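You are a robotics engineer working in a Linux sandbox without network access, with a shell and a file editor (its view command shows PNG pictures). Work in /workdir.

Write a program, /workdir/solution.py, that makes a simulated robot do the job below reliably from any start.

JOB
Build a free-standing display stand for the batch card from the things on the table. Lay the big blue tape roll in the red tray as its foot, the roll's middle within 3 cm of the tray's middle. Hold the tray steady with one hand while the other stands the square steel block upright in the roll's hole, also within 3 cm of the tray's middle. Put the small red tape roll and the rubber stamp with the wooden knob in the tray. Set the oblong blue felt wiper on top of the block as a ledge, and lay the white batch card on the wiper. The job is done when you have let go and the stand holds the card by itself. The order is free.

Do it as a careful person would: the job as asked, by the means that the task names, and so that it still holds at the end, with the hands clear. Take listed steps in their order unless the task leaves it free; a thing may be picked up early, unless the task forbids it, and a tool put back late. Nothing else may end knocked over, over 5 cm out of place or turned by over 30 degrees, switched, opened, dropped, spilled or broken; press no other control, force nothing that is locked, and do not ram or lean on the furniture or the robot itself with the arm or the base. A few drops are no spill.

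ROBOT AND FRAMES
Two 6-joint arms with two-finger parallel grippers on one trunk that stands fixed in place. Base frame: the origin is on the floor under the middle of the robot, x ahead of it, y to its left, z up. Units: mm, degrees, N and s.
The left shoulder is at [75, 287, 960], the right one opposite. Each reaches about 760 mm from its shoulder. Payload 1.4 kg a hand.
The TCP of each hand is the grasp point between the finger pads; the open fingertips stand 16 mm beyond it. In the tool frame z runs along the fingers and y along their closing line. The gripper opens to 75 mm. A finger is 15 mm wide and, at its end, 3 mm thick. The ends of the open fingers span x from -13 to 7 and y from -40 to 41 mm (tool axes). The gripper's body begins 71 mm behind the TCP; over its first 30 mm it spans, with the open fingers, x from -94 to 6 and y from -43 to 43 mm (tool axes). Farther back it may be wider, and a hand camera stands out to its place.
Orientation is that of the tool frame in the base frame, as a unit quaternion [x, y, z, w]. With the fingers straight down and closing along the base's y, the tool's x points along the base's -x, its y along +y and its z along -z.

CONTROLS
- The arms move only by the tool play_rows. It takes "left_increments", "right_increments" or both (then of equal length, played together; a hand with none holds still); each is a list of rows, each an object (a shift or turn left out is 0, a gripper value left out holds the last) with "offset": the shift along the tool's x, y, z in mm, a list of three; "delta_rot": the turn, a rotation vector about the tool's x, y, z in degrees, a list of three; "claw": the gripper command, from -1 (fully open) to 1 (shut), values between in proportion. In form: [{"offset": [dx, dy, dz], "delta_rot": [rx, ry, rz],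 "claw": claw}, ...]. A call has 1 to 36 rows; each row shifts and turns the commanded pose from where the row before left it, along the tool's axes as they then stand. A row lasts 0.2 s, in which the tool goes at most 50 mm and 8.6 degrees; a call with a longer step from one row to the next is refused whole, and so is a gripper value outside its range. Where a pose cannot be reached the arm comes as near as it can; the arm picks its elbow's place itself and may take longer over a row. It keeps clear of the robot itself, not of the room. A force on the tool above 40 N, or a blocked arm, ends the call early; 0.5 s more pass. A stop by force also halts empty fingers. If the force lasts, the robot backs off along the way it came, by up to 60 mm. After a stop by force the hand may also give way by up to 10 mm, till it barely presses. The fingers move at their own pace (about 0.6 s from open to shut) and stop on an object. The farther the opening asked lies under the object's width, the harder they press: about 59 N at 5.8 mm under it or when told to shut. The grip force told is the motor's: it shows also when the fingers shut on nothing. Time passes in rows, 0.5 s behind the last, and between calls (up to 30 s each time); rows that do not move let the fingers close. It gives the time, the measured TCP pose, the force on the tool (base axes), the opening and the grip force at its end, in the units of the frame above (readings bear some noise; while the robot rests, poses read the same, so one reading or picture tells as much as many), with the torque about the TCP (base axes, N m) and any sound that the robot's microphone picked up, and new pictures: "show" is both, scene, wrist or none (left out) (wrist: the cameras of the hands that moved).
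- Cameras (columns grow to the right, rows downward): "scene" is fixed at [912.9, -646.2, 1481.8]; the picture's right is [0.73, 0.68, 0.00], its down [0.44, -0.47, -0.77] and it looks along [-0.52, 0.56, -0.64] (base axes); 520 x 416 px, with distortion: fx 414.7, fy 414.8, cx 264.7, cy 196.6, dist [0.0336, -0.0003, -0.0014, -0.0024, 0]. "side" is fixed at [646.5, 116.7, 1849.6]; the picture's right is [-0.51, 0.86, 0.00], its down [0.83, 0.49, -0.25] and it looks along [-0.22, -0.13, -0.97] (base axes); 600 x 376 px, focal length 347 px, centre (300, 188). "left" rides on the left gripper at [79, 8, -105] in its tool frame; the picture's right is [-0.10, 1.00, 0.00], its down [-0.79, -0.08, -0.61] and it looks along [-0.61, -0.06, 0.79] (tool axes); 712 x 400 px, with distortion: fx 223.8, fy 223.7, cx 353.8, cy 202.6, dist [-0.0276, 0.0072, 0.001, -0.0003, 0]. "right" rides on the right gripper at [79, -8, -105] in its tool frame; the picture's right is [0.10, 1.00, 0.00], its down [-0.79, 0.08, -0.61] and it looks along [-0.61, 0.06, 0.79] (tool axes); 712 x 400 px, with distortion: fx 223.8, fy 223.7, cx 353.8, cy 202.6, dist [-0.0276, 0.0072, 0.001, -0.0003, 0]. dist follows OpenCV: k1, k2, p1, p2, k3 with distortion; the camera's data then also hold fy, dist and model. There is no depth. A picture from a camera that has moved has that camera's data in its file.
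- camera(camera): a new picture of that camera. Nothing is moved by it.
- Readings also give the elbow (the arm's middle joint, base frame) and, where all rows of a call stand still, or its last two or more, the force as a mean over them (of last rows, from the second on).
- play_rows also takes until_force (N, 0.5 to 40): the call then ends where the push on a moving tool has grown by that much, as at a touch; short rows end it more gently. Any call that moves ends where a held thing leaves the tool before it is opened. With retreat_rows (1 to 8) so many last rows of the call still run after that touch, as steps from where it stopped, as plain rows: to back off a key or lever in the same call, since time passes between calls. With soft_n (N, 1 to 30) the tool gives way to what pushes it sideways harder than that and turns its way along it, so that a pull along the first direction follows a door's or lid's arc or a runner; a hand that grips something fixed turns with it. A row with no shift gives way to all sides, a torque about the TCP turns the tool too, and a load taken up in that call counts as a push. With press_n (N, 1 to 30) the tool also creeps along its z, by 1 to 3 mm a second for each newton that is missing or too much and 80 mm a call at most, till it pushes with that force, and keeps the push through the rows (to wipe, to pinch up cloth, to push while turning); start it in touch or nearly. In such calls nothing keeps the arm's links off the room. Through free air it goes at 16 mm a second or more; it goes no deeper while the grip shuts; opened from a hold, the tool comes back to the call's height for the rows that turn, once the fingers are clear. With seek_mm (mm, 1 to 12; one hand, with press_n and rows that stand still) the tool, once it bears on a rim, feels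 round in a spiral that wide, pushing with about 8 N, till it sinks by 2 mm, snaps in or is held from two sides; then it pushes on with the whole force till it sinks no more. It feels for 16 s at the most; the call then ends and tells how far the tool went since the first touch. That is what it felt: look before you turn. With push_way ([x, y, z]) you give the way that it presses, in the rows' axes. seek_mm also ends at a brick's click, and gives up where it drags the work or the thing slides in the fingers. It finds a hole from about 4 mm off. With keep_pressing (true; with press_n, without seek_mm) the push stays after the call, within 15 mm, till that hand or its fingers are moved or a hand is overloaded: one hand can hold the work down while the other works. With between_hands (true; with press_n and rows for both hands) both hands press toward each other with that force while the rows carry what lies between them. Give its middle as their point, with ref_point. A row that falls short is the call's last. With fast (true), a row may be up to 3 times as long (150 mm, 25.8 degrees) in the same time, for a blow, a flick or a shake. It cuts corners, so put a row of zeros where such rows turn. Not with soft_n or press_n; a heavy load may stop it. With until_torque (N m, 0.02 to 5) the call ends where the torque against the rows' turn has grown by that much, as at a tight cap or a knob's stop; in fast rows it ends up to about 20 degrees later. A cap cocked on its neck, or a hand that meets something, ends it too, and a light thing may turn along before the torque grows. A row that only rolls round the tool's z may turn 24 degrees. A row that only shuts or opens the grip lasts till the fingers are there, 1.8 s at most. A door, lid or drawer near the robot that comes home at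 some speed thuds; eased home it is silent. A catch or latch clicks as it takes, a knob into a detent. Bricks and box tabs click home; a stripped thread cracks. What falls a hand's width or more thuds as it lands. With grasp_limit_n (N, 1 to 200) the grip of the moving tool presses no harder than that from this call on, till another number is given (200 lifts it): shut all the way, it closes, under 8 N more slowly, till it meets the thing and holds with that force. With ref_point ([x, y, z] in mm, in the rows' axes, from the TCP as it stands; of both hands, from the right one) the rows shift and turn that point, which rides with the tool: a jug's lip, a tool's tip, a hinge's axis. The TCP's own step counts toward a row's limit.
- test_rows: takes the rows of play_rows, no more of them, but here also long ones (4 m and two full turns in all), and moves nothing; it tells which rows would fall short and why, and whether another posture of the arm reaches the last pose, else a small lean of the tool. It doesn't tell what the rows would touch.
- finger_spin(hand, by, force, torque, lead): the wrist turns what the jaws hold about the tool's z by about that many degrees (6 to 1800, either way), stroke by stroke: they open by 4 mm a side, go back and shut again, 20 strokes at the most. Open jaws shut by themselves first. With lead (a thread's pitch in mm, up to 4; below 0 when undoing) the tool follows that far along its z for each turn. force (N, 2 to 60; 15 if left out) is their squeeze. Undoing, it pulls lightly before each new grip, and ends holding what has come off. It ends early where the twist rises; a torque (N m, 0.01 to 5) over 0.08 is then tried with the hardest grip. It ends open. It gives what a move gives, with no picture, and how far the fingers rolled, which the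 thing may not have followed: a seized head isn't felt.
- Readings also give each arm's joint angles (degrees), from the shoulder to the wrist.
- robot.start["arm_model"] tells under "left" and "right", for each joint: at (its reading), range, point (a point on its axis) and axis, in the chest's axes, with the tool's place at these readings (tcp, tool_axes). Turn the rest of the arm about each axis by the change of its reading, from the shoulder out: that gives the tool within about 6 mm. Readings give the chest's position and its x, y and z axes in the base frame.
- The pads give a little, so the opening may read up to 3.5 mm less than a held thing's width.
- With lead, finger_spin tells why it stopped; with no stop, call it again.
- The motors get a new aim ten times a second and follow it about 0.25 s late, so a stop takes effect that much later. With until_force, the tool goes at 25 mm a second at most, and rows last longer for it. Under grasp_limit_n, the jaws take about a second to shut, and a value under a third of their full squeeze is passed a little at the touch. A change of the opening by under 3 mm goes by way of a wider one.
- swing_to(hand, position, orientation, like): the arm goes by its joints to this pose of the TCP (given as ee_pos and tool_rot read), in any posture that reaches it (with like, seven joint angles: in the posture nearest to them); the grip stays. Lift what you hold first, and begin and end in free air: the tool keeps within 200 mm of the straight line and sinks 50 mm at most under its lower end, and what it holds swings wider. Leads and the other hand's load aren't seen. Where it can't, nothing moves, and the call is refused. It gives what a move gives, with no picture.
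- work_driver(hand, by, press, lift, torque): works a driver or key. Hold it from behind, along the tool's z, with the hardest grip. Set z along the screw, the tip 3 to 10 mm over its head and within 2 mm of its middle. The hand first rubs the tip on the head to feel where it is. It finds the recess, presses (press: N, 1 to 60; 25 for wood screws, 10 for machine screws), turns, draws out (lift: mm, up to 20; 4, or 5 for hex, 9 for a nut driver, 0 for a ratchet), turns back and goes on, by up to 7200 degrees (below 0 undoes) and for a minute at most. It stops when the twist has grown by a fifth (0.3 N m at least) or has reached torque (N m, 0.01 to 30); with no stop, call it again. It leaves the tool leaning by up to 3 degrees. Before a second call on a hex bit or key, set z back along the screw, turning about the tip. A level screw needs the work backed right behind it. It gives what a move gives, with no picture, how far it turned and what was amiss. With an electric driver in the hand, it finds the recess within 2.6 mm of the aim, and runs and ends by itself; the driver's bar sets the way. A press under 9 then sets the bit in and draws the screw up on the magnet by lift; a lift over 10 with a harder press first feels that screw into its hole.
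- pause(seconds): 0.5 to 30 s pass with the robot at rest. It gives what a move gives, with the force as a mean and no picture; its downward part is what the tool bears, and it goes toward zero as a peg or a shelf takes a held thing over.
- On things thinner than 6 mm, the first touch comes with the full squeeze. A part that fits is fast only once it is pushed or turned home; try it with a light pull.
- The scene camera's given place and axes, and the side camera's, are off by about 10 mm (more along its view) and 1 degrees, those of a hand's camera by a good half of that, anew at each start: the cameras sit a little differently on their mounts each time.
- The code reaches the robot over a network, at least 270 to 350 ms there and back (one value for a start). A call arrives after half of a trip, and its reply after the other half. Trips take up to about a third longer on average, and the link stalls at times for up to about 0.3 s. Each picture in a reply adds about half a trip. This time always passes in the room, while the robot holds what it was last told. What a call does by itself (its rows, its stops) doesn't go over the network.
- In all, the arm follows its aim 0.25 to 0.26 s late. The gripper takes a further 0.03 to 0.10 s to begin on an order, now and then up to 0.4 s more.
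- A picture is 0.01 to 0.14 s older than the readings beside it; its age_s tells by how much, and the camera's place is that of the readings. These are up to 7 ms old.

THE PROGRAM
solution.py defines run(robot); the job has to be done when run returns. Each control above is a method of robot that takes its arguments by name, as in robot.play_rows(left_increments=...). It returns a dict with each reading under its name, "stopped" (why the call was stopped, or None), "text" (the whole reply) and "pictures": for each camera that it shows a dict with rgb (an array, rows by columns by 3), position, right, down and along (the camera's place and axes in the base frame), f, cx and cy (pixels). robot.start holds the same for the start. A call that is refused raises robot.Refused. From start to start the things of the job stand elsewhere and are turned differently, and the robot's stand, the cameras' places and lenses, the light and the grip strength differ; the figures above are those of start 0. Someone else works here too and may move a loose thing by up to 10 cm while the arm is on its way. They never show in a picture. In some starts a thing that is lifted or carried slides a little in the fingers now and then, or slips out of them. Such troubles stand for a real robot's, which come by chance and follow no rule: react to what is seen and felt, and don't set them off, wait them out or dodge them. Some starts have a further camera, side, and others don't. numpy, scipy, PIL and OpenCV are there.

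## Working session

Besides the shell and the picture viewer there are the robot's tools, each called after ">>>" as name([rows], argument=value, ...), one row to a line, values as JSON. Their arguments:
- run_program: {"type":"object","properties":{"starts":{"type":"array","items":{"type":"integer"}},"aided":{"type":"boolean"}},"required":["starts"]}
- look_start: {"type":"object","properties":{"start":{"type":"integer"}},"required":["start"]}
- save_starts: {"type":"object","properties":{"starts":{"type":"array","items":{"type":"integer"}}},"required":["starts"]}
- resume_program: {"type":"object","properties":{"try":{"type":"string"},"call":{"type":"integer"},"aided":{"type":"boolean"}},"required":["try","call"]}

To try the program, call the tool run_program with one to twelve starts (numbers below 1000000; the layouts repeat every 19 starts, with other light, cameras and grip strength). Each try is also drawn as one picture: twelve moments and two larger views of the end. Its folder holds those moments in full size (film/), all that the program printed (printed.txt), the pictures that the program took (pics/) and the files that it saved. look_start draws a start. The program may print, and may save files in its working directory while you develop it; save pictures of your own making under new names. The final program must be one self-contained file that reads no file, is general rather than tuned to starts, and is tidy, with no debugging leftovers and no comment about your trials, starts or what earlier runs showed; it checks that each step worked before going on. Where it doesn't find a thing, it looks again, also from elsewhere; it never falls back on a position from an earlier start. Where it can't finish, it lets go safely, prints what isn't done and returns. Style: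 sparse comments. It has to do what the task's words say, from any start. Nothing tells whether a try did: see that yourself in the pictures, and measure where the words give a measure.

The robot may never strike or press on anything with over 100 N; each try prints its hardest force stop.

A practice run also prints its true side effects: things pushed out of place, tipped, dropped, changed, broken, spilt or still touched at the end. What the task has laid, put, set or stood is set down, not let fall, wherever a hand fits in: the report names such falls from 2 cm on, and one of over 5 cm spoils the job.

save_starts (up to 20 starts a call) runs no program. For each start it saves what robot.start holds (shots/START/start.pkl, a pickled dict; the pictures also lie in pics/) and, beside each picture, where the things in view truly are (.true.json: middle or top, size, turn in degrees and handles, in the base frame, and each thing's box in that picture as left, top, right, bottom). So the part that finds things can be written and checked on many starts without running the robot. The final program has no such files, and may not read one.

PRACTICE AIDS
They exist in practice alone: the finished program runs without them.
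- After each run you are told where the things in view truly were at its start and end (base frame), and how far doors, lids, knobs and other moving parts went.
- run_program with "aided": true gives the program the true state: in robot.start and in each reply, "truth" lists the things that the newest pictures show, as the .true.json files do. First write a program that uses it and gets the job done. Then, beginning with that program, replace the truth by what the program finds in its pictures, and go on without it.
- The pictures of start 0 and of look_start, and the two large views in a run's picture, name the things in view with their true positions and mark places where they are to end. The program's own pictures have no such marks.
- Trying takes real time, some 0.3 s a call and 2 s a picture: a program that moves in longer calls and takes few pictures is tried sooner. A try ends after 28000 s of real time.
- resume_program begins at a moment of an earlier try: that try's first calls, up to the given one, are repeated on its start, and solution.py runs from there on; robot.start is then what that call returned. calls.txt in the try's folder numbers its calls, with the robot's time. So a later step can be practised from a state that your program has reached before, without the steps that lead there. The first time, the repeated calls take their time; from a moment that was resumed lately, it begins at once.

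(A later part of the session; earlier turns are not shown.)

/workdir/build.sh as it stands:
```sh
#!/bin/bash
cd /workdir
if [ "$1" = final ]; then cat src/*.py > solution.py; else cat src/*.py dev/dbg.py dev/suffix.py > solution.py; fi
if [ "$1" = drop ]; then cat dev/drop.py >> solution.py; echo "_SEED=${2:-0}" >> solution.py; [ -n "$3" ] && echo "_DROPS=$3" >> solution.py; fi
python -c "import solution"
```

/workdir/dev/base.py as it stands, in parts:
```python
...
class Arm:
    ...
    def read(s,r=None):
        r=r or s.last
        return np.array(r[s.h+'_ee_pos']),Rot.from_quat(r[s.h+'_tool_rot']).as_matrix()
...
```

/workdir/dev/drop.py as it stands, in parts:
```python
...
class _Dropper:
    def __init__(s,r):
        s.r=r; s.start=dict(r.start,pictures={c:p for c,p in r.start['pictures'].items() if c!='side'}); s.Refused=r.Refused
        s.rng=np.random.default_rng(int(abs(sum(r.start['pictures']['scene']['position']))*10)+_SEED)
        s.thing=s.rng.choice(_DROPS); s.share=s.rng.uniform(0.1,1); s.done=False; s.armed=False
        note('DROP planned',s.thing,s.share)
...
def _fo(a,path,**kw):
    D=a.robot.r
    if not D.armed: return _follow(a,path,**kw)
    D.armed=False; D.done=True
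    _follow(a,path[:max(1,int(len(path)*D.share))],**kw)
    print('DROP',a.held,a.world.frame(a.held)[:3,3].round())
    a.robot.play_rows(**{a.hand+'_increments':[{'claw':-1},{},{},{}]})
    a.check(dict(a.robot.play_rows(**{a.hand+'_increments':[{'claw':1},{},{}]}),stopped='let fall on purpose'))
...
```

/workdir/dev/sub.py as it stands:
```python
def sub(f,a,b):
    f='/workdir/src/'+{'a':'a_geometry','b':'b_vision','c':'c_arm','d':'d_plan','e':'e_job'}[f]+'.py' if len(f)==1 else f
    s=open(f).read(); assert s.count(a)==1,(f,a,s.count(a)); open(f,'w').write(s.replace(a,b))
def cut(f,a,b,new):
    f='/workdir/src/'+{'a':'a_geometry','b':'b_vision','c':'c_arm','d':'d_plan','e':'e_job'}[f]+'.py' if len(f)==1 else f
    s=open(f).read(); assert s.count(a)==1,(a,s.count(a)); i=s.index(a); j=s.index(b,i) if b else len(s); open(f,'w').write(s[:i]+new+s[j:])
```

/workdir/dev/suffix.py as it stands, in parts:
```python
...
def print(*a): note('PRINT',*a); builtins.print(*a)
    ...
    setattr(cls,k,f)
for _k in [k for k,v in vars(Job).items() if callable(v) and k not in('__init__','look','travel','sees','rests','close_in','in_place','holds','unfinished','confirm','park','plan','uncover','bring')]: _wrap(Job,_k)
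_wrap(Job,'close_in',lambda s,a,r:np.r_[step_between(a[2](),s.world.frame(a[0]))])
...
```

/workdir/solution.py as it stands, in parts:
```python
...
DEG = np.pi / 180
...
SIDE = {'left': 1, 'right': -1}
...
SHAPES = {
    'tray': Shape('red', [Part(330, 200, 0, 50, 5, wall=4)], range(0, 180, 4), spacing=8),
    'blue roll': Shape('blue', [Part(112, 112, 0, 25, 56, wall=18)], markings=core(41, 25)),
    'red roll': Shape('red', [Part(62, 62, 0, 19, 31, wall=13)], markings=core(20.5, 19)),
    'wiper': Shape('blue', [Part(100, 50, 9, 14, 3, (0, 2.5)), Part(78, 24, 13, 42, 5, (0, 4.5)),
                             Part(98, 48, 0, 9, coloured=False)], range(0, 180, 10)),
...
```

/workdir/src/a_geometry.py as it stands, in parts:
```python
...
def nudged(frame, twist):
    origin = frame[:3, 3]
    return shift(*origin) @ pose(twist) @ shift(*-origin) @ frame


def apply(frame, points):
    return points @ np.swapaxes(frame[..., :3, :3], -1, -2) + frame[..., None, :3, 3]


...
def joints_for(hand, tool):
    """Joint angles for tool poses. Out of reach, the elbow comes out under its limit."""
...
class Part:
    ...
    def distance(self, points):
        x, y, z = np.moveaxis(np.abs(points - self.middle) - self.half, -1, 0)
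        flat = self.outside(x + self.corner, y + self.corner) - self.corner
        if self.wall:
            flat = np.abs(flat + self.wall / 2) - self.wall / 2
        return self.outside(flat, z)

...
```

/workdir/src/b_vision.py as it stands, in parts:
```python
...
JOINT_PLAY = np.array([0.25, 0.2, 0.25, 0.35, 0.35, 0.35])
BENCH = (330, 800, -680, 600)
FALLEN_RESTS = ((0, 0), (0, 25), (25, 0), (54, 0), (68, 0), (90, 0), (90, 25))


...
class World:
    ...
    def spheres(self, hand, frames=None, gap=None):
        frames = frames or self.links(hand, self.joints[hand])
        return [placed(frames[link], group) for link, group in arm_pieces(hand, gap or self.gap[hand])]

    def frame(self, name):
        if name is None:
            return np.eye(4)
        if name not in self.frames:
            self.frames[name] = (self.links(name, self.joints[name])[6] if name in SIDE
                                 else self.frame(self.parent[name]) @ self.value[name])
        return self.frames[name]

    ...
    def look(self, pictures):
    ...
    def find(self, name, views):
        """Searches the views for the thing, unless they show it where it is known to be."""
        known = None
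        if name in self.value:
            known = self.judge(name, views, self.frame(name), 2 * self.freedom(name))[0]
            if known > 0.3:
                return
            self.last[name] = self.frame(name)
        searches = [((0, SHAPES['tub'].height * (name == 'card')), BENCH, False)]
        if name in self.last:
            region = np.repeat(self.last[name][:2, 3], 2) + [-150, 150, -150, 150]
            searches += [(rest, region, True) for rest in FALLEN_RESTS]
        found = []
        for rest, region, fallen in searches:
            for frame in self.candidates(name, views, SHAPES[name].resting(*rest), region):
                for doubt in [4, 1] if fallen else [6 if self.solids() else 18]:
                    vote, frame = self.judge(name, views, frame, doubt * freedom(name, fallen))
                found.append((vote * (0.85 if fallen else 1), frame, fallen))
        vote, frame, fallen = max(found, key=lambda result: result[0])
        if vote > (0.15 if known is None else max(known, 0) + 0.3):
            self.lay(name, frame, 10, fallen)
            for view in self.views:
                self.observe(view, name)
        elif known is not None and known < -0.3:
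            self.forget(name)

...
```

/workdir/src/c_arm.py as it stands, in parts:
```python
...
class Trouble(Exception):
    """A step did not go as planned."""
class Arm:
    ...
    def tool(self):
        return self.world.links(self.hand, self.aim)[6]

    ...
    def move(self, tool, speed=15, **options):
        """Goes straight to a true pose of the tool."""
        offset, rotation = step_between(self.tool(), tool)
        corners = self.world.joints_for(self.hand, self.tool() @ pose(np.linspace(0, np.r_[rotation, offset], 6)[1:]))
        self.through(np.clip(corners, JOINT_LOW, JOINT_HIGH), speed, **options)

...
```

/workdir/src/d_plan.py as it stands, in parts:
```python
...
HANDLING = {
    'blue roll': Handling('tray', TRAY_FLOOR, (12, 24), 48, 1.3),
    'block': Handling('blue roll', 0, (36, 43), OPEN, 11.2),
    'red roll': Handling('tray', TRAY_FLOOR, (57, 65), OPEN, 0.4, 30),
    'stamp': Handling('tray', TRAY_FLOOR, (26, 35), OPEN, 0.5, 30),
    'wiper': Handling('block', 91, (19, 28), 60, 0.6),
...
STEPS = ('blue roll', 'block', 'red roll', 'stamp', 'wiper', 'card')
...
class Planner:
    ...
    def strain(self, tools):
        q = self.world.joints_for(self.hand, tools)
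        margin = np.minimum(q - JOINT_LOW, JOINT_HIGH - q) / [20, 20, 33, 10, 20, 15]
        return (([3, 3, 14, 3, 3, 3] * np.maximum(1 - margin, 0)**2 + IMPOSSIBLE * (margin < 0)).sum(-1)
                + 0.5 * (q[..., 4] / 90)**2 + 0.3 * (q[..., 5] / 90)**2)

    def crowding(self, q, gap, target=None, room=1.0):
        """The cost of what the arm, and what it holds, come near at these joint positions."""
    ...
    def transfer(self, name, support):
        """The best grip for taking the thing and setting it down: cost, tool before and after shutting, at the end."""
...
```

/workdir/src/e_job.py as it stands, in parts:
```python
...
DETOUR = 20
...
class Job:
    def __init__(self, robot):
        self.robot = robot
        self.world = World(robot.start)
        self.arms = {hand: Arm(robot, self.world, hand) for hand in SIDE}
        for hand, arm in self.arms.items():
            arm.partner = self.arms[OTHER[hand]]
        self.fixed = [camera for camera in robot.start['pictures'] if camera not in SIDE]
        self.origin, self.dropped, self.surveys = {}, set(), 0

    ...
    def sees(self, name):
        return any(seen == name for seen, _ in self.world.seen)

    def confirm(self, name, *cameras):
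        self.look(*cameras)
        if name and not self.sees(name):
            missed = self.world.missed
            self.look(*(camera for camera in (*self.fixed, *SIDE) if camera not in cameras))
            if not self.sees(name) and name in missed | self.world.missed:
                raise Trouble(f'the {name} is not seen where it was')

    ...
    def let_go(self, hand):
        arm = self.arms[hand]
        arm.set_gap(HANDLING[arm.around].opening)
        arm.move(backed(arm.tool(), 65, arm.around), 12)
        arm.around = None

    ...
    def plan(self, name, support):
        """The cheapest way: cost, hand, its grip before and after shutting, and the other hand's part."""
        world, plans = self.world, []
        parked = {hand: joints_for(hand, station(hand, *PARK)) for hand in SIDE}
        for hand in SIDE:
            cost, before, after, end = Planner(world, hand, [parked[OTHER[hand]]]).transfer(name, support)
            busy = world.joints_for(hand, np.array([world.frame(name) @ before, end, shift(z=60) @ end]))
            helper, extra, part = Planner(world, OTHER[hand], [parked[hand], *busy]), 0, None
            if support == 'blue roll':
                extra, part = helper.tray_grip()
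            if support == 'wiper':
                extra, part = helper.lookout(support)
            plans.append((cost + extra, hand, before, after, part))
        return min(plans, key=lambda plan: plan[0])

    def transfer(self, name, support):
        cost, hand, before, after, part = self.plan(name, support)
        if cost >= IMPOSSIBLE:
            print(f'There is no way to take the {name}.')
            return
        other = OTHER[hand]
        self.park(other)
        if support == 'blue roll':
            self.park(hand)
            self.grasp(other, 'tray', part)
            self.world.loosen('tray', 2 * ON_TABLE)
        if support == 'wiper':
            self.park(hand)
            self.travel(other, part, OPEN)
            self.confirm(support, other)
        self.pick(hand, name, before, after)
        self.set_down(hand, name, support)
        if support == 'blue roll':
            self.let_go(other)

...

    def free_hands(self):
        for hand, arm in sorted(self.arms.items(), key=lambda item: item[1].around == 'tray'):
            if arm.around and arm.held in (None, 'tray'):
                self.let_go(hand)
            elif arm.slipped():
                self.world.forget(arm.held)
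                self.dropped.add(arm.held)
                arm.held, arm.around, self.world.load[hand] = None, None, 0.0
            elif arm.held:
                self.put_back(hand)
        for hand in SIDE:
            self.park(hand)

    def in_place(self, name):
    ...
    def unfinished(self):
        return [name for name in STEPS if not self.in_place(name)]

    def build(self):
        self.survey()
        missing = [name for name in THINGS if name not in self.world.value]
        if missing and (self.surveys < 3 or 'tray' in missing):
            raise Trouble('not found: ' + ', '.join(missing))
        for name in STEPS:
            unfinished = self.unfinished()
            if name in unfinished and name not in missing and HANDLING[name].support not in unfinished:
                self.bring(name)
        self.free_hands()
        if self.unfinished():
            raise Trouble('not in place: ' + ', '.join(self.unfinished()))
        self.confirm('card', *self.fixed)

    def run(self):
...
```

```bash
tail -n +11 /tmp/bash_jobs.1000/60645a5113bb/stdout | sed 's/tra k.*mac/mac/; s/ \*\*\* car/ car/'; tail -4 /tmp/bash_jobs.1000/60645a5113bb/stderr
```

```text
15 tra 0.9/-0.8 blu 1.6/-0.7 red 1.1/-0.1 wip 0.7/-0.2 sta 0.5/-0.1 | mac 1.6/0.1 car 3.9/-9.0 blo 1.2/-0.2
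16 tra 1.7/-9.0 blu 1.7/-0.7 red 0.9/-0.1 wip 0.7/-9.0 sta 0.4/-0.1 | mac 1.7/1.5 car 3.7/-9.0 blo 0.6/-0.2
17 tra 1.7/-9.0 blu 1.5/-0.6 red 1.2/-0.1 wip 0.7/-9.0 sta 0.4/-0.1 | mac 1.2/0.8 car 4.3/-9.0 blo 0.8/-0.4
18 tra 0.9/-0.3 blu 1.8/-0.6 red 0.8/-0.1 wip 0.7/-0.1 sta 0.4/-0.1 | mac 1.3/1.2 car 4.6/-9.0 blo 0.8/-0.6
 4 tra 1.7/-9.0 blu 1.6/-0.7 red 1.0/-0.1 wip 0.7/-0.2 sta 0.4/-0.1 | mac 1.6/0.2 car 4.4/-9.0 blo 1.5/-0.3
 6 tra 1.4/-9.0 blu 1.3/-0.5 red 0.9/-0.1 wip 0.7/-9.0 sta 0.4/-0.1 | mac 0.9/0.8 car 3.8/-9.0 blo 1.5/-0.2
 7 tra 1.3/-9.0 blu 1.8/-0.7 red 1.0/-0.1 wip 0.6/-0.4 sta 0.5/-0.1 | mac 1.2/0.6 car 3.7/-9.0 blo 1.7/-0.3
 8 tra 1.2/-9.0 blu 1.8/-0.7 red 1.0/-0.1 wip 0.7/-0.4 sta 0.6/-0.1 | mac 1.1/1.1 car 4.6/-9.0 blo 1.1/-0.4
19 tra 0.7/-0.1 blu 0.8/-0.4 red 0.4/-0.0 wip 0.4/-9.0 sta 0.2/-0.1 | mac 1.4/0.9 car 3.0/0.0 blo 0.8/-0.3
20 tra 0.9/-9.0 blu 0.4/-0.3 red 0.6/-0.0 wip 0.4/-9.0 sta 0.3/-0.1 | mac 1.3/1.1 car 4.0/-9.0 blo 0.5/-0.5
22 tra 0.8/-9.0 blu 0.9/-0.3 red 0.7/-0.0 wip 0.4/-0.2 sta 0.2/-0.1 *** | mac 0.9/0.9 car 3.4/-9.0 blo 0.8/-0.2
24 tra 0.8/-0.0 blu 0.7/-0.3 red 0.9/0.0 wip 0.4/-9.0 sta 0.2/-0.1 *** | mac 1.1/0.8 car 4.3/-9.0 blo 0.3/-0.4
25 tra 0.5/-0.1 blu 0.5/-0.2 red 0.5/0.0 wip 0.4/-0.2 sta 0.4/-0.1 | mac 1.5/1.4 car 3.5/-9.0 blo 1.7/-0.2
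27 tra 0.6/-0.4 blu 0.8/-0.1 red 0.3/-0.0 wip 0.4/-0.0 sta 0.2/-0.1 | mac 1.2/0.6 car 3.8/-9.0 blo 1.3/-0.1
29 tra 0.5/-0.4 blu 0.5/-0.2 red 0.2/-0.0 *** wip 0.4/-9.0 sta 0.3/-0.1 | mac 1.1/1.1 car 2.8/-9.0 blo 1.0/-0.0
30 tra 0.8/-9.0 blu 0.8/-0.3 red 0.3/-0.0 wip 0.4/-9.0 sta 0.2/-0.1 | mac 0.8/0.8 car 3.1/-9.0 blo 0.4/-0.3
31 tra 0.6/-9.0 blu 0.6/-0.4 red 0.3/-0.0 wip 0.4/-9.0 sta 0.2/-0.1 | mac 1.1/1.1 car 3.7/0.3 blo 0.4/-0.2
33 tra 0.9/-9.0 blu 0.6/-0.3 red 0.7/0.0 wip 0.4/-9.0 sta 0.3/-0.0 | mac 1.3/1.1 car 4.0/-9.0 blo 0.7/-0.2
34 tra 0.6/-9.0 blu 0.8/-0.3 red 0.7/-0.0 wip 0.4/-9.0 sta 0.4/-0.1 | mac 1.3/0.2 car 3.3/-9.0 blo 0.6/-0.2
35 tra 0.7/-9.0 blu 0.9/-0.3 red 0.2/0.0 wip 0.4/-9.0 sta 0.4/-0.1 | mac 1.4/1.3 car 4.0/0.6 blo 0.7/0.0

real	23m7.835s
user	45m25.258s
sys	0m13.831s
```

```bash
cd /workdir && cat > /tmp/e3.py <<'EOF'
exec(open('/workdir/dev/sub.py').read())
sub('b',"            if known > 0.3:\n","            if known > CONVINCING:\n")
sub('b',"        if vote > (0.15 if known is None else max(known, 0) + 0.3):","        if vote > CONVINCING * (1 if known is None else 2):")
sub('b',"known is not None and known < -0.3:","known is not None and known < -2 * CONVINCING:")
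sub('b',"BENCH = (330, 800, -680, 600)\n","BENCH = (330, 800, -680, 600)\nCONVINCING = 0.15\n")
sub('e',"""            print(f'There is no way to take the {name}.')
            return
""","""            print(f'There is no way to take the {name}.')
            return False
""")
cut('e',"""        if support == 'blue roll':
            self.let_go(other)
""","    def free_hands","""        if support == 'blue roll':
            self.let_go(other)
        return True

    def lies_on(self, upper, name):
        world = self.world
        if upper in self.dropped and upper in world.value:
            return world.distance(apply(world.frame(upper), SHAPES[upper].spheres[:, :3]), [name]).min() < 12
        return HANDLING[upper].support == name and self.in_place(upper)

    def uncover(self, name):
        return all(self.uncover(upper) and self.transfer(upper, None)
                   for upper in STEPS[STEPS.index(name) + 1:] if self.lies_on(upper, name))

    def bring(self, name):
        support = HANDLING[name].support
        if self.uncover(name):
            cost = self.plan(name, support)[0]
            if cost > DETOUR and cost > DETOUR + self.plan(name, None)[0]:
                self.transfer(name, None)
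            self.transfer(name, support)

""")
sub('e',"""        if missing and (self.surveys < 3 or 'tray' in missing):""","""        self.searches = self.searches + 1 if missing else 0
        if missing and (self.searches < 3 or 'tray' in missing):""")
sub('e',"self.origin, self.dropped, self.surveys = {}, set(), 0","self.origin, self.dropped, self.surveys, self.searches = {}, set(), 0, 0")
sub('e',"""        self.free_hands()
        if self.unfinished():
            raise Trouble('not in place: ' + ', '.join(self.unfinished()))
        self.confirm('card', *self.fixed)
""","""        self.free_hands()
        self.look(*self.fixed, *SIDE)
        if self.unfinished() or not self.sees('card'):
            raise Trouble('not in place: ' + ', '.join(self.unfinished() or ['card']))
""")
sub('/workdir/dev/suffix.py',"'uncover','bring')","'uncover','bring','lies_on')")
sub('/workdir/dev/drop.py',"s.share=s.rng.uniform(0.1,1);","s.share=s.rng.uniform(0.1,1); s.tip=s.share<0.6;")
sub('/workdir/dev/drop.py',"    print('DROP',a.held","""    if D.tip:
        az=D.rng.uniform(0,360,12); T=np.array([nudged(a.tool(),[38*np.cos(z*DEG),38*np.sin(z*DEG),0,0,0,0]) for z in az])
        P=Planner(a.world,a.hand); c=P.strain(T)+P.crowding(a.world.joints_for(a.hand,T),40); a.move(T[np.argmin(np.maximum(c,8))])
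    print('DROP',a.held""")
EOF
python /tmp/e3.py && ./build.sh
```

```text
(no output)
```

>>> run_program(starts=[49,52,50,47,39,54,55,43,38,41,45,56])

```text
start 49: the program ran to its end; ended at 501 s after 248 calls; force stops 0; side effects: none; picture: runs/015_start49/film.png
truly, at the start (base frame, mm): masking tape middle [591.0, -411.0, 792.0], turned -48.0 degrees; reject tray middle [520.0, 7.0, 805.0], turned -166.0 degrees; height gauge block middle [699.0, 186.0, 825.0], turned 41.0 degrees; insulating tape middle [609.0, 409.0, 789.0], turned 18.0 degrees; rubber stamp middle [446.0, -426.0, 819.0], turned 61.0 degrees; felt wiper middle [489.0, -213.0, 801.0], turned -94.0 degrees; batch card middle [460.0, 240.0, 811.0], turned -90.0 degrees; thermal paste tub middle [460.0, 240.0, 795.0], turned -90.0 degrees; main switch middle [475.0, -757.0, 852.0], turned to 0.0 degrees (shut -90.0, open 0.0); feed start button middle [450.0, -830.0, 847.0], slid to -0.0 (shut 0.0, open 5.0)
truly, at the end (base frame, mm): masking tape middle [524.0, 9.0, 796.0], turned 4.0 degrees; reject tray middle [520.0, 8.0, 805.0], turned -166.0 degrees; height gauge block middle [524.0, 11.0, 829.0], turned -66.0 degrees; insulating tape middle [419.0, 20.0, 793.0], turned -36.0 degrees; rubber stamp middle [428.0, -55.0, 823.0], turned 114.0 degrees; felt wiper middle [524.0, 12.0, 896.0], turned -150.0 degrees; batch card middle [522.0, 9.0, 918.0], turned -100.0 degrees; thermal paste tub middle [460.0, 240.0, 795.0], turned -90.0 degrees; busbar middle [575.0, 613.0, 787.0], turned -87.0 degrees; main switch middle [475.0, -757.0, 852.0], turned to 0.0 degrees (shut -90.0, open 0.0)
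truly, parts that move: main switch turns from -90 (shut) to 0 (open) degrees: 0 at the start, 0 to 0 on the way, 0 at the end; feed start button slides from 0 (shut) to 5 (open) mm: -0 at the start, -0 to -0 on the way, -0 at the end; pusher back button slides from 0 (shut) to 5 (open) mm: -0 at the start, -0 to -0 on the way, -0 at the end; stack press button slides from 0 (shut) to 5 (open) mm: -0 at the start, -0 to -0 on the way, -0 at the end; cell call button slides from 0 (shut) to 5 (open) mm: -0 at the start, -0 to -0 on the way, -0 at the end; clamp switch turns from -45 (shut) to 45 (open) degrees: -45 at the start, -45 to -45 on the way, -45 at the end; feed speed switch turns from -45 (shut) to 45 (open) degrees: -45 at the start, -45 to -45 on the way, -45 at the end; middle cupboard right door turns from 0 (shut) to 110 (open) degrees: 0 at the start, 0 to 0 on the way, 0 at the end
Trouble: the stamp is not seen where it was
The stand holds the card.

start 52: the program ran to its end; ended at 423 s after 227 calls; force stops 0; side effects: none; picture: runs/015_start52/film.png
truly, at the start (base frame, mm): masking tape middle [647.0, -306.0, 792.0], turned 26.0 degrees; reject tray middle [634.0, 12.0, 805.0], turned -100.0 degrees; height gauge block middle [632.0, 258.0, 825.0], turned 69.0 degrees; insulating tape middle [745.0, 415.0, 789.0], turned -93.0 degrees; rubber stamp middle [468.0, -465.0, 819.0], turned -173.0 degrees; felt wiper middle [496.0, -271.0, 801.0], turned 158.0 degrees; batch card middle [510.0, 290.0, 811.0], turned -90.0 degrees; thermal paste tub middle [510.0, 290.0, 795.0], turned -90.0 degrees; main switch middle [525.0, -707.0, 852.0], turned to 0.0 degrees (shut -90.0, open 0.0); feed start button middle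 [500.0, -780.0, 847.0], slid to -0.0 (shut 0.0, open 5.0)
truly, at the end (base frame, mm): masking tape middle [634.0, 14.0, 796.0], turned 28.0 degrees; reject tray middle [634.0, 11.0, 805.0], turned -100.0 degrees; height gauge block middle [633.0, 14.0, 829.0], turned 65.0 degrees; insulating tape middle [604.0, -99.0, 793.0], turned -133.0 degrees; rubber stamp middle [592.0, 110.0, 823.0], turned -129.0 degrees; felt wiper middle [634.0, 15.0, 896.0], turned -150.0 degrees; batch card middle [631.0, 21.0, 918.0], turned -110.0 degrees; thermal paste tub middle [512.0, 292.0, 795.0], turned -90.0 degrees; main switch middle [525.0, -707.0, 852.0], turned to 0.0 degrees (shut -90.0, open 0.0)
truly, parts that move: main switch turns from -90 (shut) to 0 (open) degrees: 0 at the start, 0 to 0 on the way, 0 at the end; feed start button slides from 0 (shut) to 5 (open) mm: -0 at the start, -0 to -0 on the way, -0 at the end; pusher back button slides from 0 (shut) to 5 (open) mm: -0 at the start, -0 to -0 on the way, -0 at the end; stack press button slides from 0 (shut) to 5 (open) mm: -0 at the start, -0 to -0 on the way, -0 at the end; cell call button slides from 0 (shut) to 5 (open) mm: -0 at the start, -0 to -0 on the way, -0 at the end; clamp switch turns from -45 (shut) to 45 (open) degrees: -45 at the start, -45 to -45 on the way, -45 at the end; feed stop button slides from 0 (shut) to 5 (open) mm: -0 at the start, -0 to -0 on the way, -0 at the end; feed speed switch turns from -45 (shut) to 45 (open) degrees: -45 at the start, -45 to -45 on the way, -45 at the end
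The stand holds the card.

start 50: the program ran to its end; ended at 398 s after 202 calls; force stops 0; side effects: none; picture: runs/015_start50/film.png
truly, at the start (base frame, mm): masking tape middle [673.0, -347.0, 792.0], turned -9.0 degrees; reject tray middle [589.0, -141.0, 805.0], turned -8.0 degrees; height gauge block middle [676.0, 105.0, 825.0], turned -99.0 degrees; insulating tape middle [715.0, 231.0, 789.0], turned 105.0 degrees; rubber stamp middle [469.0, -570.0, 819.0], turned -147.0 degrees; felt wiper middle [536.0, -342.0, 801.0], turned -103.0 degrees; batch card middle [510.0, 190.0, 811.0], turned -90.0 degrees; thermal paste tub middle [510.0, 190.0, 795.0], turned -90.0 degrees
truly, at the end (base frame, mm): masking tape middle [591.0, -140.0, 796.0], turned -26.0 degrees; reject tray middle [590.0, -141.0, 805.0], turned -8.0 degrees; height gauge block middle [591.0, -140.0, 829.0], turned -122.0 degrees; insulating tape middle [501.0, -103.0, 793.0], turned 117.0 degrees; rubber stamp middle [476.0, -177.0, 823.0], turned -77.0 degrees; felt wiper middle [590.0, -140.0, 896.0], turned -162.0 degrees; batch card middle [588.0, -141.0, 918.0], turned -67.0 degrees; thermal paste tub middle [510.0, 190.0, 795.0], turned -90.0 degrees
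truly, parts that move: pusher back button slides from 0 (shut) to 5 (open) mm: -0 at the start, -0 to -0 on the way, -0 at the end; stack press button slides from 0 (shut) to 5 (open) mm: -0 at the start, -0 to -0 on the way, -0 at the end; cell call button slides from 0 (shut) to 5 (open) mm: -0 at the start, -0 to -0 on the way, -0 at the end; clamp switch turns from -45 (shut) to 45 (open) degrees: -45 at the start, -45 to -45 on the way, -45 at the end; main switch turns from -90 (shut) to 0 (open) degrees: 0 at the start, 0 to 0 on the way, 0 at the end; feed start button slides from 0 (shut) to 5 (open) mm: -0 at the start, -0 to -0 on the way, -0 at the end; middle cupboard right door turns from 0 (shut) to 110 (open) degrees: 0 at the start, 0 to 0 on the way, 0 at the end; middle cupboard left door turns from 0 (shut) to 110 (open) degrees: 0 at the start, 0 to 0 on the way, 0 at the end
The stand holds the card.

start 47: the program ran to its end; ended at 397 s after 207 calls; force stops 0; side effects: none; picture: runs/015_start47/film.png
truly, at the start (base frame, mm): masking tape middle [611.0, -321.0, 792.0], turned -21.0 degrees; reject tray middle [604.0, -62.0, 805.0], turned 87.0 degrees; height gauge block middle [555.0, 315.0, 825.0], turned 112.0 degrees; insulating tape middle [690.0, 389.0, 789.0], turned -119.0 degrees; rubber stamp middle [453.0, -511.0, 819.0], turned -82.0 degrees; felt wiper middle [441.0, -320.0, 801.0], turned -145.0 degrees; batch card middle [460.0, 240.0, 811.0], turned -90.0 degrees; thermal paste tub middle [460.0, 240.0, 795.0], turned -90.0 degrees; main switch middle [475.0, -757.0, 852.0], turned to 0.0 degrees (shut -90.0, open 0.0); feed start button middle [450.0, -830.0, 847.0], slid to -0.0 (shut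 0.0, open 5.0)
truly, at the end (base frame, mm): masking tape middle [606.0, -59.0, 796.0], turned -15.0 degrees; reject tray middle [605.0, -61.0, 805.0], turned 87.0 degrees; height gauge block middle [605.0, -60.0, 829.0], turned 62.0 degrees; insulating tape middle [587.0, 50.0, 793.0], turned -113.0 degrees; rubber stamp middle [563.0, -155.0, 823.0], turned -34.0 degrees; felt wiper middle [606.0, -58.0, 896.0], turned -158.0 degrees; batch card middle [604.0, -58.0, 918.0], turned -68.0 degrees; thermal paste tub middle [460.0, 240.0, 795.0], turned -90.0 degrees; main switch middle [475.0, -757.0, 852.0], turned to 0.0 degrees (shut -90.0, open 0.0); busbar middle [575.0, 613.0, 787.0], turned -87.0 degrees
truly, parts that move: main switch turns from -90 (shut) to 0 (open) degrees: 0 at the start, 0 to 0 on the way, 0 at the end; feed start button slides from 0 (shut) to 5 (open) mm: -0 at the start, -0 to -0 on the way, -0 at the end; pusher back button slides from 0 (shut) to 5 (open) mm: -0 at the start, -0 to -0 on the way, -0 at the end; stack press button slides from 0 (shut) to 5 (open) mm: -0 at the start, -0 to -0 on the way, -0 at the end; cell call button slides from 0 (shut) to 5 (open) mm: -0 at the start, -0 to -0 on the way, -0 at the end; clamp switch turns from -45 (shut) to 45 (open) degrees: -45 at the start, -45 to -45 on the way, -45 at the end; feed speed switch turns from -45 (shut) to 45 (open) degrees: -45 at the start, -45 to -45 on the way, -45 at the end; middle cupboard right door turns from 0 (shut) to 110 (open) degrees: 0 at the start, 0 to 0 on the way, 0 at the end
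The stand holds the card.

start 39: the program ran to its end; ended at 420 s after 208 calls; force stops 0; side effects: none; picture: runs/015_start39/film.png
truly, at the start (base frame, mm): masking tape middle [664.0, -271.0, 792.0], turned 107.0 degrees; reject tray middle [526.0, 3.0, 805.0], turned 84.0 degrees; height gauge block middle [645.0, 343.0, 825.0], turned 36.0 degrees; insulating tape middle [730.0, 404.0, 789.0], turned 55.0 degrees; rubber stamp middle [562.0, -434.0, 819.0], turned 45.0 degrees; felt wiper middle [505.0, -271.0, 801.0], turned -8.0 degrees; batch card middle [510.0, 290.0, 811.0], turned -90.0 degrees; thermal paste tub middle [510.0, 290.0, 795.0], turned -90.0 degrees; main switch middle [525.0, -707.0, 852.0], turned to 0.0 degrees (shut -90.0, open 0.0); feed start button middle [500.0, -780.0, 847.0], slid to -0.0 (shut 0.0, open 5.0)
truly, at the end (base frame, mm): masking tape middle [529.0, 7.0, 796.0], turned 91.0 degrees; reject tray middle [526.0, 2.0, 805.0], turned 84.0 degrees; height gauge block middle [530.0, 7.0, 829.0], turned -31.0 degrees; insulating tape middle [505.0, -111.0, 793.0], turned 20.0 degrees; rubber stamp middle [501.0, 114.0, 823.0], turned 105.0 degrees; felt wiper middle [530.0, 8.0, 896.0], turned 34.0 degrees; batch card middle [530.0, 5.0, 918.0], turned -107.0 degrees; thermal paste tub middle [510.0, 290.0, 795.0], turned -90.0 degrees; main switch middle [525.0, -707.0, 852.0], turned to 0.0 degrees (shut -90.0, open 0.0)
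truly, parts that move: main switch turns from -90 (shut) to 0 (open) degrees: 0 at the start, 0 to 0 on the way, 0 at the end; feed start button slides from 0 (shut) to 5 (open) mm: -0 at the start, -0 to -0 on the way, -0 at the end; pusher back button slides from 0 (shut) to 5 (open) mm: -0 at the start, -0 to -0 on the way, -0 at the end; stack press button slides from 0 (shut) to 5 (open) mm: -0 at the start, -0 to -0 on the way, -0 at the end; cell call button slides from 0 (shut) to 5 (open) mm: -0 at the start, -0 to -0 on the way, -0 at the end; clamp switch turns from -45 (shut) to 45 (open) degrees: -45 at the start, -45 to -45 on the way, -45 at the end; feed stop button slides from 0 (shut) to 5 (open) mm: -0 at the start, -0 to -0 on the way, -0 at the end; feed speed switch turns from -45 (shut) to 45 (open) degrees: -45 at the start, -45 to -45 on the way, -45 at the end
The stand holds the card.

start 54: the program ran to its end; ended at 471 s after 220 calls; force stops 0; side effects: none; picture: runs/015_start54/film.png
truly, at the start (base frame, mm): masking tape middle [625.0, -349.0, 792.0], turned -125.0 degrees; reject tray middle [580.0, 76.0, 805.0], turned -4.0 degrees; height gauge block middle [669.0, 240.0, 825.0], turned 148.0 degrees; insulating tape middle [663.0, 386.0, 789.0], turned 93.0 degrees; rubber stamp middle [541.0, -472.0, 819.0], turned -137.0 degrees; felt wiper middle [493.0, -283.0, 801.0], turned 71.0 degrees; batch card middle [510.0, 290.0, 811.0], turned -90.0 degrees; thermal paste tub middle [510.0, 290.0, 795.0], turned -90.0 degrees; main switch middle [525.0, -707.0, 852.0], turned to 0.0 degrees (shut -90.0, open 0.0); feed start button middle [500.0, -780.0, 847.0], slid to -0.0 (shut 0.0, open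 5.0)
truly, at the end (base frame, mm): masking tape middle [583.0, 78.0, 796.0], turned -115.0 degrees; reject tray middle [581.0, 76.0, 805.0], turned -5.0 degrees; height gauge block middle [584.0, 80.0, 829.0], turned 151.0 degrees; insulating tape middle [484.0, 41.0, 793.0], turned 69.0 degrees; rubber stamp middle [491.0, 122.0, 823.0], turned -75.0 degrees; felt wiper middle [584.0, 83.0, 896.0], turned 37.0 degrees; batch card middle [583.0, 84.0, 918.0], turned -83.0 degrees; thermal paste tub middle [510.0, 290.0, 795.0], turned -90.0 degrees; main switch middle [525.0, -707.0, 852.0], turned to 0.0 degrees (shut -90.0, open 0.0)
truly, parts that move: main switch turns from -90 (shut) to 0 (open) degrees: 0 at the start, 0 to 0 on the way, 0 at the end; feed start button slides from 0 (shut) to 5 (open) mm: -0 at the start, -0 to -0 on the way, -0 at the end; pusher back button slides from 0 (shut) to 5 (open) mm: -0 at the start, -0 to -0 on the way, -0 at the end; stack press button slides from 0 (shut) to 5 (open) mm: -0 at the start, -0 to -0 on the way, -0 at the end; cell call button slides from 0 (shut) to 5 (open) mm: -0 at the start, -0 to -0 on the way, -0 at the end; clamp switch turns from -45 (shut) to 45 (open) degrees: -45 at the start, -45 to -45 on the way, -45 at the end; feed stop button slides from 0 (shut) to 5 (open) mm: -0 at the start, -0 to -0 on the way, -0 at the end; feed speed switch turns from -45 (shut) to 45 (open) degrees: -45 at the start, -45 to -45 on the way, -45 at the end
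Trouble: the stamp is not seen where it was
The stand holds the card.

start 55: the program ran to its end; ended at 457 s after 231 calls; force stops 0; side effects: none; picture: runs/015_start55/film.png
truly, at the start (base frame, mm): masking tape middle [603.0, -314.0, 792.0], turned 11.0 degrees; reject tray middle [552.0, -106.0, 805.0], turned 3.0 degrees; height gauge block middle [628.0, 138.0, 825.0], turned 179.0 degrees; insulating tape middle [663.0, 312.0, 789.0], turned -96.0 degrees; rubber stamp middle [561.0, -534.0, 819.0], turned 173.0 degrees; felt wiper middle [444.0, -336.0, 801.0], turned 36.0 degrees; batch card middle [460.0, 190.0, 811.0], turned -90.0 degrees; thermal paste tub middle [460.0, 190.0, 795.0], turned -90.0 degrees; main switch middle [475.0, -807.0, 852.0], turned to 0.0 degrees (shut -90.0, open 0.0)
truly, at the end (base frame, mm): masking tape middle [554.0, -104.0, 796.0], turned 28.0 degrees; reject tray middle [553.0, -105.0, 805.0], turned 3.0 degrees; height gauge block middle [555.0, -105.0, 829.0], turned 138.0 degrees; insulating tape middle [455.0, -75.0, 793.0], turned -154.0 degrees; rubber stamp middle [454.0, -147.0, 823.0], turned -135.0 degrees; felt wiper middle [554.0, -103.0, 896.0], turned 24.0 degrees; batch card middle [554.0, -105.0, 918.0], turned -87.0 degrees; thermal paste tub middle [460.0, 190.0, 795.0], turned -90.0 degrees; busbar middle [575.0, 563.0, 787.0], turned -87.0 degrees; mica board middle [465.0, 690.0, 781.0], turned -88.0 degrees; busbar middle [575.0, 619.0, 787.0], turned -93.0 degrees
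truly, parts that move: main switch turns from -90 (shut) to 0 (open) degrees: 0 at the start, 0 to 0 on the way, 0 at the end; pusher back button slides from 0 (shut) to 5 (open) mm: -0 at the start, -0 to -0 on the way, -0 at the end; stack press button slides from 0 (shut) to 5 (open) mm: -0 at the start, -0 to -0 on the way, -0 at the end; cell call button slides from 0 (shut) to 5 (open) mm: -0 at the start, -0 to -0 on the way, -0 at the end; clamp switch turns from -45 (shut) to 45 (open) degrees: -45 at the start, -45 to -45 on the way, -45 at the end; feed start button slides from 0 (shut) to 5 (open) mm: -0 at the start, -0 to -0 on the way, -0 at the end; middle cupboard right door turns from 0 (shut) to 110 (open) degrees: 0 at the start, 0 to 0 on the way, 0 at the end; stack pusher slides from 90 (shut) to -500 (open) mm: 0 at the start, 0 to 0 on the way, 0 at the end
Trouble: the red roll is not seen where it was
The stand holds the card.

start 43: the program ran to its end; ended at 416 s after 213 calls; force stops 0; side effects: none; picture: runs/015_start43/film.png
truly, at the start (base frame, mm): masking tape middle [611.0, -291.0, 792.0], turned 99.0 degrees; reject tray middle [616.0, -25.0, 805.0], turned 87.0 degrees; height gauge block middle [592.0, 218.0, 825.0], turned 18.0 degrees; insulating tape middle [530.0, 341.0, 789.0], turned -18.0 degrees; rubber stamp middle [540.0, -493.0, 819.0], turned -152.0 degrees; felt wiper middle [483.0, -320.0, 801.0], turned -78.0 degrees; batch card middle [460.0, 240.0, 811.0], turned -90.0 degrees; thermal paste tub middle [460.0, 240.0, 795.0], turned -90.0 degrees; main switch middle [475.0, -757.0, 852.0], turned to 0.0 degrees (shut -90.0, open 0.0); feed start button middle [450.0, -830.0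, 847.0], slid to -0.0 (shut 0.0, open 5.0)
truly, at the end (base frame, mm): masking tape middle [618.0, -23.0, 796.0], turned 62.0 degrees; reject tray middle [617.0, -24.0, 805.0], turned 87.0 degrees; height gauge block middle [620.0, -23.0, 829.0], turned -28.0 degrees; insulating tape middle [585.0, 74.0, 793.0], turned -50.0 degrees; rubber stamp middle [591.0, -129.0, 823.0], turned -116.0 degrees; felt wiper middle [626.0, -19.0, 896.0], turned 26.0 degrees; batch card middle [624.0, -18.0, 918.0], turned -109.0 degrees; thermal paste tub middle [460.0, 240.0, 795.0], turned -90.0 degrees; busbar middle [575.0, 613.0, 787.0], turned -87.0 degrees
truly, parts that move: main switch turns from -90 (shut) to 0 (open) degrees: 0 at the start, 0 to 0 on the way, 0 at the end; feed start button slides from 0 (shut) to 5 (open) mm: -0 at the start, -0 to -0 on the way, -0 at the end; pusher back button slides from 0 (shut) to 5 (open) mm: -0 at the start, -0 to -0 on the way, -0 at the end; stack press button slides from 0 (shut) to 5 (open) mm: -0 at the start, -0 to -0 on the way, -0 at the end; cell call button slides from 0 (shut) to 5 (open) mm: -0 at the start, -0 to -0 on the way, -0 at the end; clamp switch turns from -45 (shut) to 45 (open) degrees: -45 at the start, -45 to -45 on the way, -45 at the end; middle cupboard right door turns from 0 (shut) to 110 (open) degrees: 0 at the start, 0 to 0 on the way, 0 at the end; stack pusher slides from 90 (shut) to -500 (open) mm: 0 at the start, 0 to 0 on the way, 0 at the end
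The stand holds the card.

start 38: the program ran to its end; ended at 638 s after 286 calls; force stops 0; side effects: none; picture: runs/015_start38/film.png
truly, at the start (base frame, mm): masking tape middle [611.0, -241.0, 792.0], turned -179.0 degrees; reject tray middle [560.0, 13.0, 805.0], turned -82.0 degrees; height gauge block middle [588.0, 223.0, 825.0], turned 178.0 degrees; insulating tape middle [644.0, 359.0, 789.0], turned -70.0 degrees; rubber stamp middle [483.0, -458.0, 819.0], turned -150.0 degrees; felt wiper middle [423.0, -301.0, 801.0], turned -92.0 degrees; batch card middle [460.0, 290.0, 811.0], turned -90.0 degrees; thermal paste tub middle [460.0, 290.0, 795.0], turned -90.0 degrees; main switch middle [475.0, -707.0, 852.0], turned to 0.0 degrees (shut -90.0, open 0.0); feed start button middle [450.0, -780.0, 847.0], slid to -0.0 (shut 0.0, open 5.0); feed stop button middle [450.0, -840.0, 847.0], slid to -0.0 (shut 0.0, open 5.0)
truly, at the end (base frame, mm): masking tape middle [561.0, 18.0, 796.0], turned -162.0 degrees; reject tray middle [560.0, 13.0, 805.0], turned -82.0 degrees; height gauge block middle [560.0, 17.0, 829.0], turned 143.0 degrees; insulating tape middle [518.0, 112.0, 793.0], turned -141.0 degrees; rubber stamp middle [553.0, -99.0, 823.0], turned -111.0 degrees; felt wiper middle [571.0, 15.0, 896.0], turned -127.0 degrees; batch card middle [533.0, 213.0, 811.0], turned -80.0 degrees; clamp switch middle [710.0, -508.0, 838.0], turned to -45.0 degrees (shut -45.0, open 45.0); cell call button middle [710.0, -440.0, 832.0], slid to -0.0 (shut 0.0, open 5.0); stack press button middle [710.0, -385.0, 832.0], slid to -0.0 (shut 0.0, open 5.0); main switch middle [475.0, -707.0, 852.0], turned to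 0.0 degrees (shut -90.0, open 0.0); pusher back button middle [710.0, -330.0, 832.0], slid to -0.0 (shut 0.0, open 5.0); thermal paste tub middle [465.0, 295.0, 795.0], turned -91.0 degrees; feed start button middle [450.0, -780.0, 847.0], slid to -0.0 (shut 0.0, open 5.0); feed stop button middle [450.0, -840.0, 847.0], slid to -0.0 (shut 0.0, open 5.0); battery cell middle [850.0, -690.0, 921.0], turned 0.0 degrees
truly, parts that move: main switch turns from -90 (shut) to 0 (open) degrees: 0 at the start, 0 to 0 on the way, 0 at the end; feed start button slides from 0 (shut) to 5 (open) mm: -0 at the start, -0 to -0 on the way, -0 at the end; feed stop button slides from 0 (shut) to 5 (open) mm: -0 at the start, -0 to -0 on the way, -0 at the end; pusher back button slides from 0 (shut) to 5 (open) mm: -0 at the start, -0 to -0 on the way, -0 at the end; stack press button slides from 0 (shut) to 5 (open) mm: -0 at the start, -0 to -0 on the way, -0 at the end; cell call button slides from 0 (shut) to 5 (open) mm: -0 at the start, -0 to -0 on the way, -0 at the end; clamp switch turns from -45 (shut) to 45 (open) degrees: -45 at the start, -45 to -45 on the way, -45 at the end; feed speed switch turns from -45 (shut) to 45 (open) degrees: -45 at the start, -45 to -45 on the way, -45 at the end
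Trouble: the right hand does not get to its place
Trouble: not found: card
Trouble: not found: card
Trouble: not in place: card
Trouble: not in place: card
Not done: card

start 41: the program ran to its end; ended at 397 s after 204 calls; force stops 0; side effects: none; picture: runs/015_start41/film.png
truly, at the start (base frame, mm): masking tape middle [555.0, -407.0, 792.0], turned -98.0 degrees; reject tray middle [465.0, -44.0, 805.0], turned 3.0 degrees; height gauge block middle [624.0, 128.0, 825.0], turned 178.0 degrees; insulating tape middle [540.0, 291.0, 789.0], turned -177.0 degrees; rubber stamp middle [527.0, -506.0, 819.0], turned -165.0 degrees; felt wiper middle [380.0, -351.0, 801.0], turned 56.0 degrees; batch card middle [410.0, 190.0, 811.0], turned -90.0 degrees; thermal paste tub middle [410.0, 190.0, 795.0], turned -90.0 degrees
truly, at the end (base frame, mm): masking tape middle [465.0, -43.0, 796.0], turned -53.0 degrees; reject tray middle [465.0, -44.0, 805.0], turned 3.0 degrees; height gauge block middle [465.0, -42.0, 829.0], turned 123.0 degrees; insulating tape middle [368.0, -12.0, 793.0], turned 135.0 degrees; rubber stamp middle [358.0, -88.0, 823.0], turned -97.0 degrees; felt wiper middle [464.0, -41.0, 896.0], turned 38.0 degrees; batch card middle [464.0, -43.0, 918.0], turned -103.0 degrees; thermal paste tub middle [410.0, 190.0, 795.0], turned -90.0 degrees; busbar middle [525.0, 563.0, 787.0], turned -87.0 degrees; mica board middle [415.0, 690.0, 781.0], turned -88.0 degrees; busbar middle [525.0, 619.0, 787.0], turned -93.0 degrees; busbar middle [573.0, 563.0, 787.0], turned -91.0 degrees; busbar tray middle [550.0, 620.0, 790.0], turned -90.0 degrees; pusher back button middle [660.0, -430.0, 832.0], slid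 to -0.0 (shut 0.0, open 5.0); busbar middle [573.0, 619.0, 787.0], turned -94.0 degrees; busbar middle [525.0, 675.0, 787.0], turned -94.0 degrees
truly, parts that move: pusher back button slides from 0 (shut) to 5 (open) mm: -0 at the start, -0 to -0 on the way, -0 at the end; stack press button slides from 0 (shut) to 5 (open) mm: -0 at the start, -0 to -0 on the way, -0 at the end; cell call button slides from 0 (shut) to 5 (open) mm: -0 at the start, -0 to -0 on the way, -0 at the end; clamp switch turns from -45 (shut) to 45 (open) degrees: -45 at the start, -45 to -45 on the way, -45 at the end; main switch turns from -90 (shut) to 0 (open) degrees: 0 at the start, 0 to 0 on the way, 0 at the end; middle cupboard right door turns from 0 (shut) to 110 (open) degrees: 0 at the start, 0 to 0 on the way, 0 at the end; middle cupboard left door turns from 0 (shut) to 110 (open) degrees: 0 at the start, 0 to 0 on the way, 0 at the end; stack pusher slides from 90 (shut) to -500 (open) mm: 0 at the start, 0 to 0 on the way, 0 at the end
The stand holds the card.

start 45: the program ran to its end; ended at 711 s after 346 calls; force stops 0; side effects: none; picture: runs/015_start45/film.png
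truly, at the start (base frame, mm): masking tape middle [555.0, -348.0, 792.0], turned -101.0 degrees; reject tray middle [518.0, -149.0, 805.0], turned 6.0 degrees; height gauge block middle [473.0, 24.0, 825.0], turned -21.0 degrees; insulating tape middle [631.0, 274.0, 789.0], turned 3.0 degrees; rubber stamp middle [415.0, -504.0, 819.0], turned 152.0 degrees; felt wiper middle [379.0, -345.0, 801.0], turned -164.0 degrees; batch card middle [410.0, 190.0, 811.0], turned -90.0 degrees; thermal paste tub middle [410.0, 190.0, 795.0], turned -90.0 degrees; main switch middle [425.0, -807.0, 852.0], turned to 0.0 degrees (shut -90.0, open 0.0); busbar middle [525.0, 563.0, 787.0], turned -87.0 degrees; busbar middle [573.0, 563.0, 787.0], turned -91.0 degrees; feed start button middle [400.0, -880.0, 847.0], slid to -0.0 (shut 0.0, open 5.0)
truly, at the end (base frame, mm): masking tape middle [521.0, -146.0, 796.0], turned -79.0 degrees; reject tray middle [519.0, -147.0, 805.0], turned 6.0 degrees; height gauge block middle [520.0, -147.0, 829.0], turned -43.0 degrees; insulating tape middle [419.0, -122.0, 793.0], turned -41.0 degrees; rubber stamp middle [418.0, -197.0, 823.0], turned -164.0 degrees; felt wiper middle [520.0, -147.0, 896.0], turned -165.0 degrees; batch card middle [519.0, -147.0, 918.0], turned -90.0 degrees; thermal paste tub middle [410.0, 190.0, 795.0], turned -90.0 degrees; busbar middle [525.0, 563.0, 787.0], turned -87.0 degrees; mica board middle [415.0, 690.0, 781.0], turned -88.0 degrees; busbar middle [525.0, 619.0, 787.0], turned -93.0 degrees; busbar middle [573.0, 563.0, 787.0], turned -91.0 degrees; busbar tray middle [550.0, 620.0, 790.0], turned -90.0 degrees; pusher back button middle [660.0, -430.0, 832.0], slid to -0.0 (shut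 0.0, open 5.0); busbar middle [573.0, 619.0, 787.0], turned -94.0 degrees; busbar middle [525.0, 675.0, 787.0], turned -94.0 degrees
truly, parts that move: main switch turns from -90 (shut) to 0 (open) degrees: 0 at the start, 0 to 0 on the way, 0 at the end; feed start button slides from 0 (shut) to 5 (open) mm: -0 at the start, -0 to -0 on the way, -0 at the end; pusher back button slides from 0 (shut) to 5 (open) mm: -0 at the start, -0 to -0 on the way, -0 at the end; stack press button slides from 0 (shut) to 5 (open) mm: -0 at the start, -0 to -0 on the way, -0 at the end; cell call button slides from 0 (shut) to 5 (open) mm: -0 at the start, -0 to -0 on the way, -0 at the end; clamp switch turns from -45 (shut) to 45 (open) degrees: -45 at the start, -45 to -45 on the way, -45 at the end; middle cupboard right door turns from 0 (shut) to 110 (open) degrees: 0 at the start, 0 to 0 on the way, 0 at the end; stack pusher slides from 90 (shut) to -500 (open) mm: 0 at the start, 0 to 0 on the way, 0 at the end
Trouble: stopped (left hand): the held thing left the tool; the commanded pose is now the measured one
Trouble: the blue roll is not seen where it was
The stand holds the card.

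start 56: the program ran to its end; ended at 467 s after 245 calls; force stops 0; side effects: none; picture: runs/015_start56/film.png
truly, at the start (base frame, mm): masking tape middle [624.0, -301.0, 792.0], turned 107.0 degrees; reject tray middle [600.0, -39.0, 805.0], turned -35.0 degrees; height gauge block middle [643.0, 233.0, 825.0], turned 114.0 degrees; insulating tape middle [611.0, 390.0, 789.0], turned -29.0 degrees; rubber stamp middle [652.0, -442.0, 819.0], turned 148.0 degrees; felt wiper middle [485.0, -276.0, 801.0], turned -32.0 degrees; batch card middle [510.0, 240.0, 811.0], turned -90.0 degrees; thermal paste tub middle [510.0, 240.0, 795.0], turned -90.0 degrees; main switch middle [525.0, -757.0, 852.0], turned to 0.0 degrees (shut -90.0, open 0.0)
truly, at the end (base frame, mm): masking tape middle [602.0, -38.0, 796.0], turned 133.0 degrees; reject tray middle [599.0, -39.0, 805.0], turned -36.0 degrees; height gauge block middle [601.0, -38.0, 829.0], turned 54.0 degrees; insulating tape middle [537.0, 52.0, 793.0], turned -65.0 degrees; rubber stamp middle [502.0, -13.0, 823.0], turned -167.0 degrees; felt wiper middle [602.0, -36.0, 896.0], turned 23.0 degrees; batch card middle [599.0, -37.0, 918.0], turned -68.0 degrees; thermal paste tub middle [510.0, 240.0, 795.0], turned -90.0 degrees
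truly, parts that move: main switch turns from -90 (shut) to 0 (open) degrees: 0 at the start, 0 to 0 on the way, 0 at the end; pusher back button slides from 0 (shut) to 5 (open) mm: -0 at the start, -0 to -0 on the way, -0 at the end; stack press button slides from 0 (shut) to 5 (open) mm: -0 at the start, -0 to -0 on the way, -0 at the end; cell call button slides from 0 (shut) to 5 (open) mm: -0 at the start, -0 to -0 on the way, -0 at the end; clamp switch turns from -45 (shut) to 45 (open) degrees: -45 at the start, -45 to -45 on the way, -45 at the end; feed start button slides from 0 (shut) to 5 (open) mm: -0 at the start, -0 to -0 on the way, -0 at the end; middle cupboard right door turns from 0 (shut) to 110 (open) degrees: 0 at the start, 0 to 0 on the way, 0 at the end; middle cupboard left door turns from 0 (shut) to 110 (open) degrees: 0 at the start, 0 to 0 on the way, 0 at the end
Trouble: the block has moved
The stand holds the card.
```

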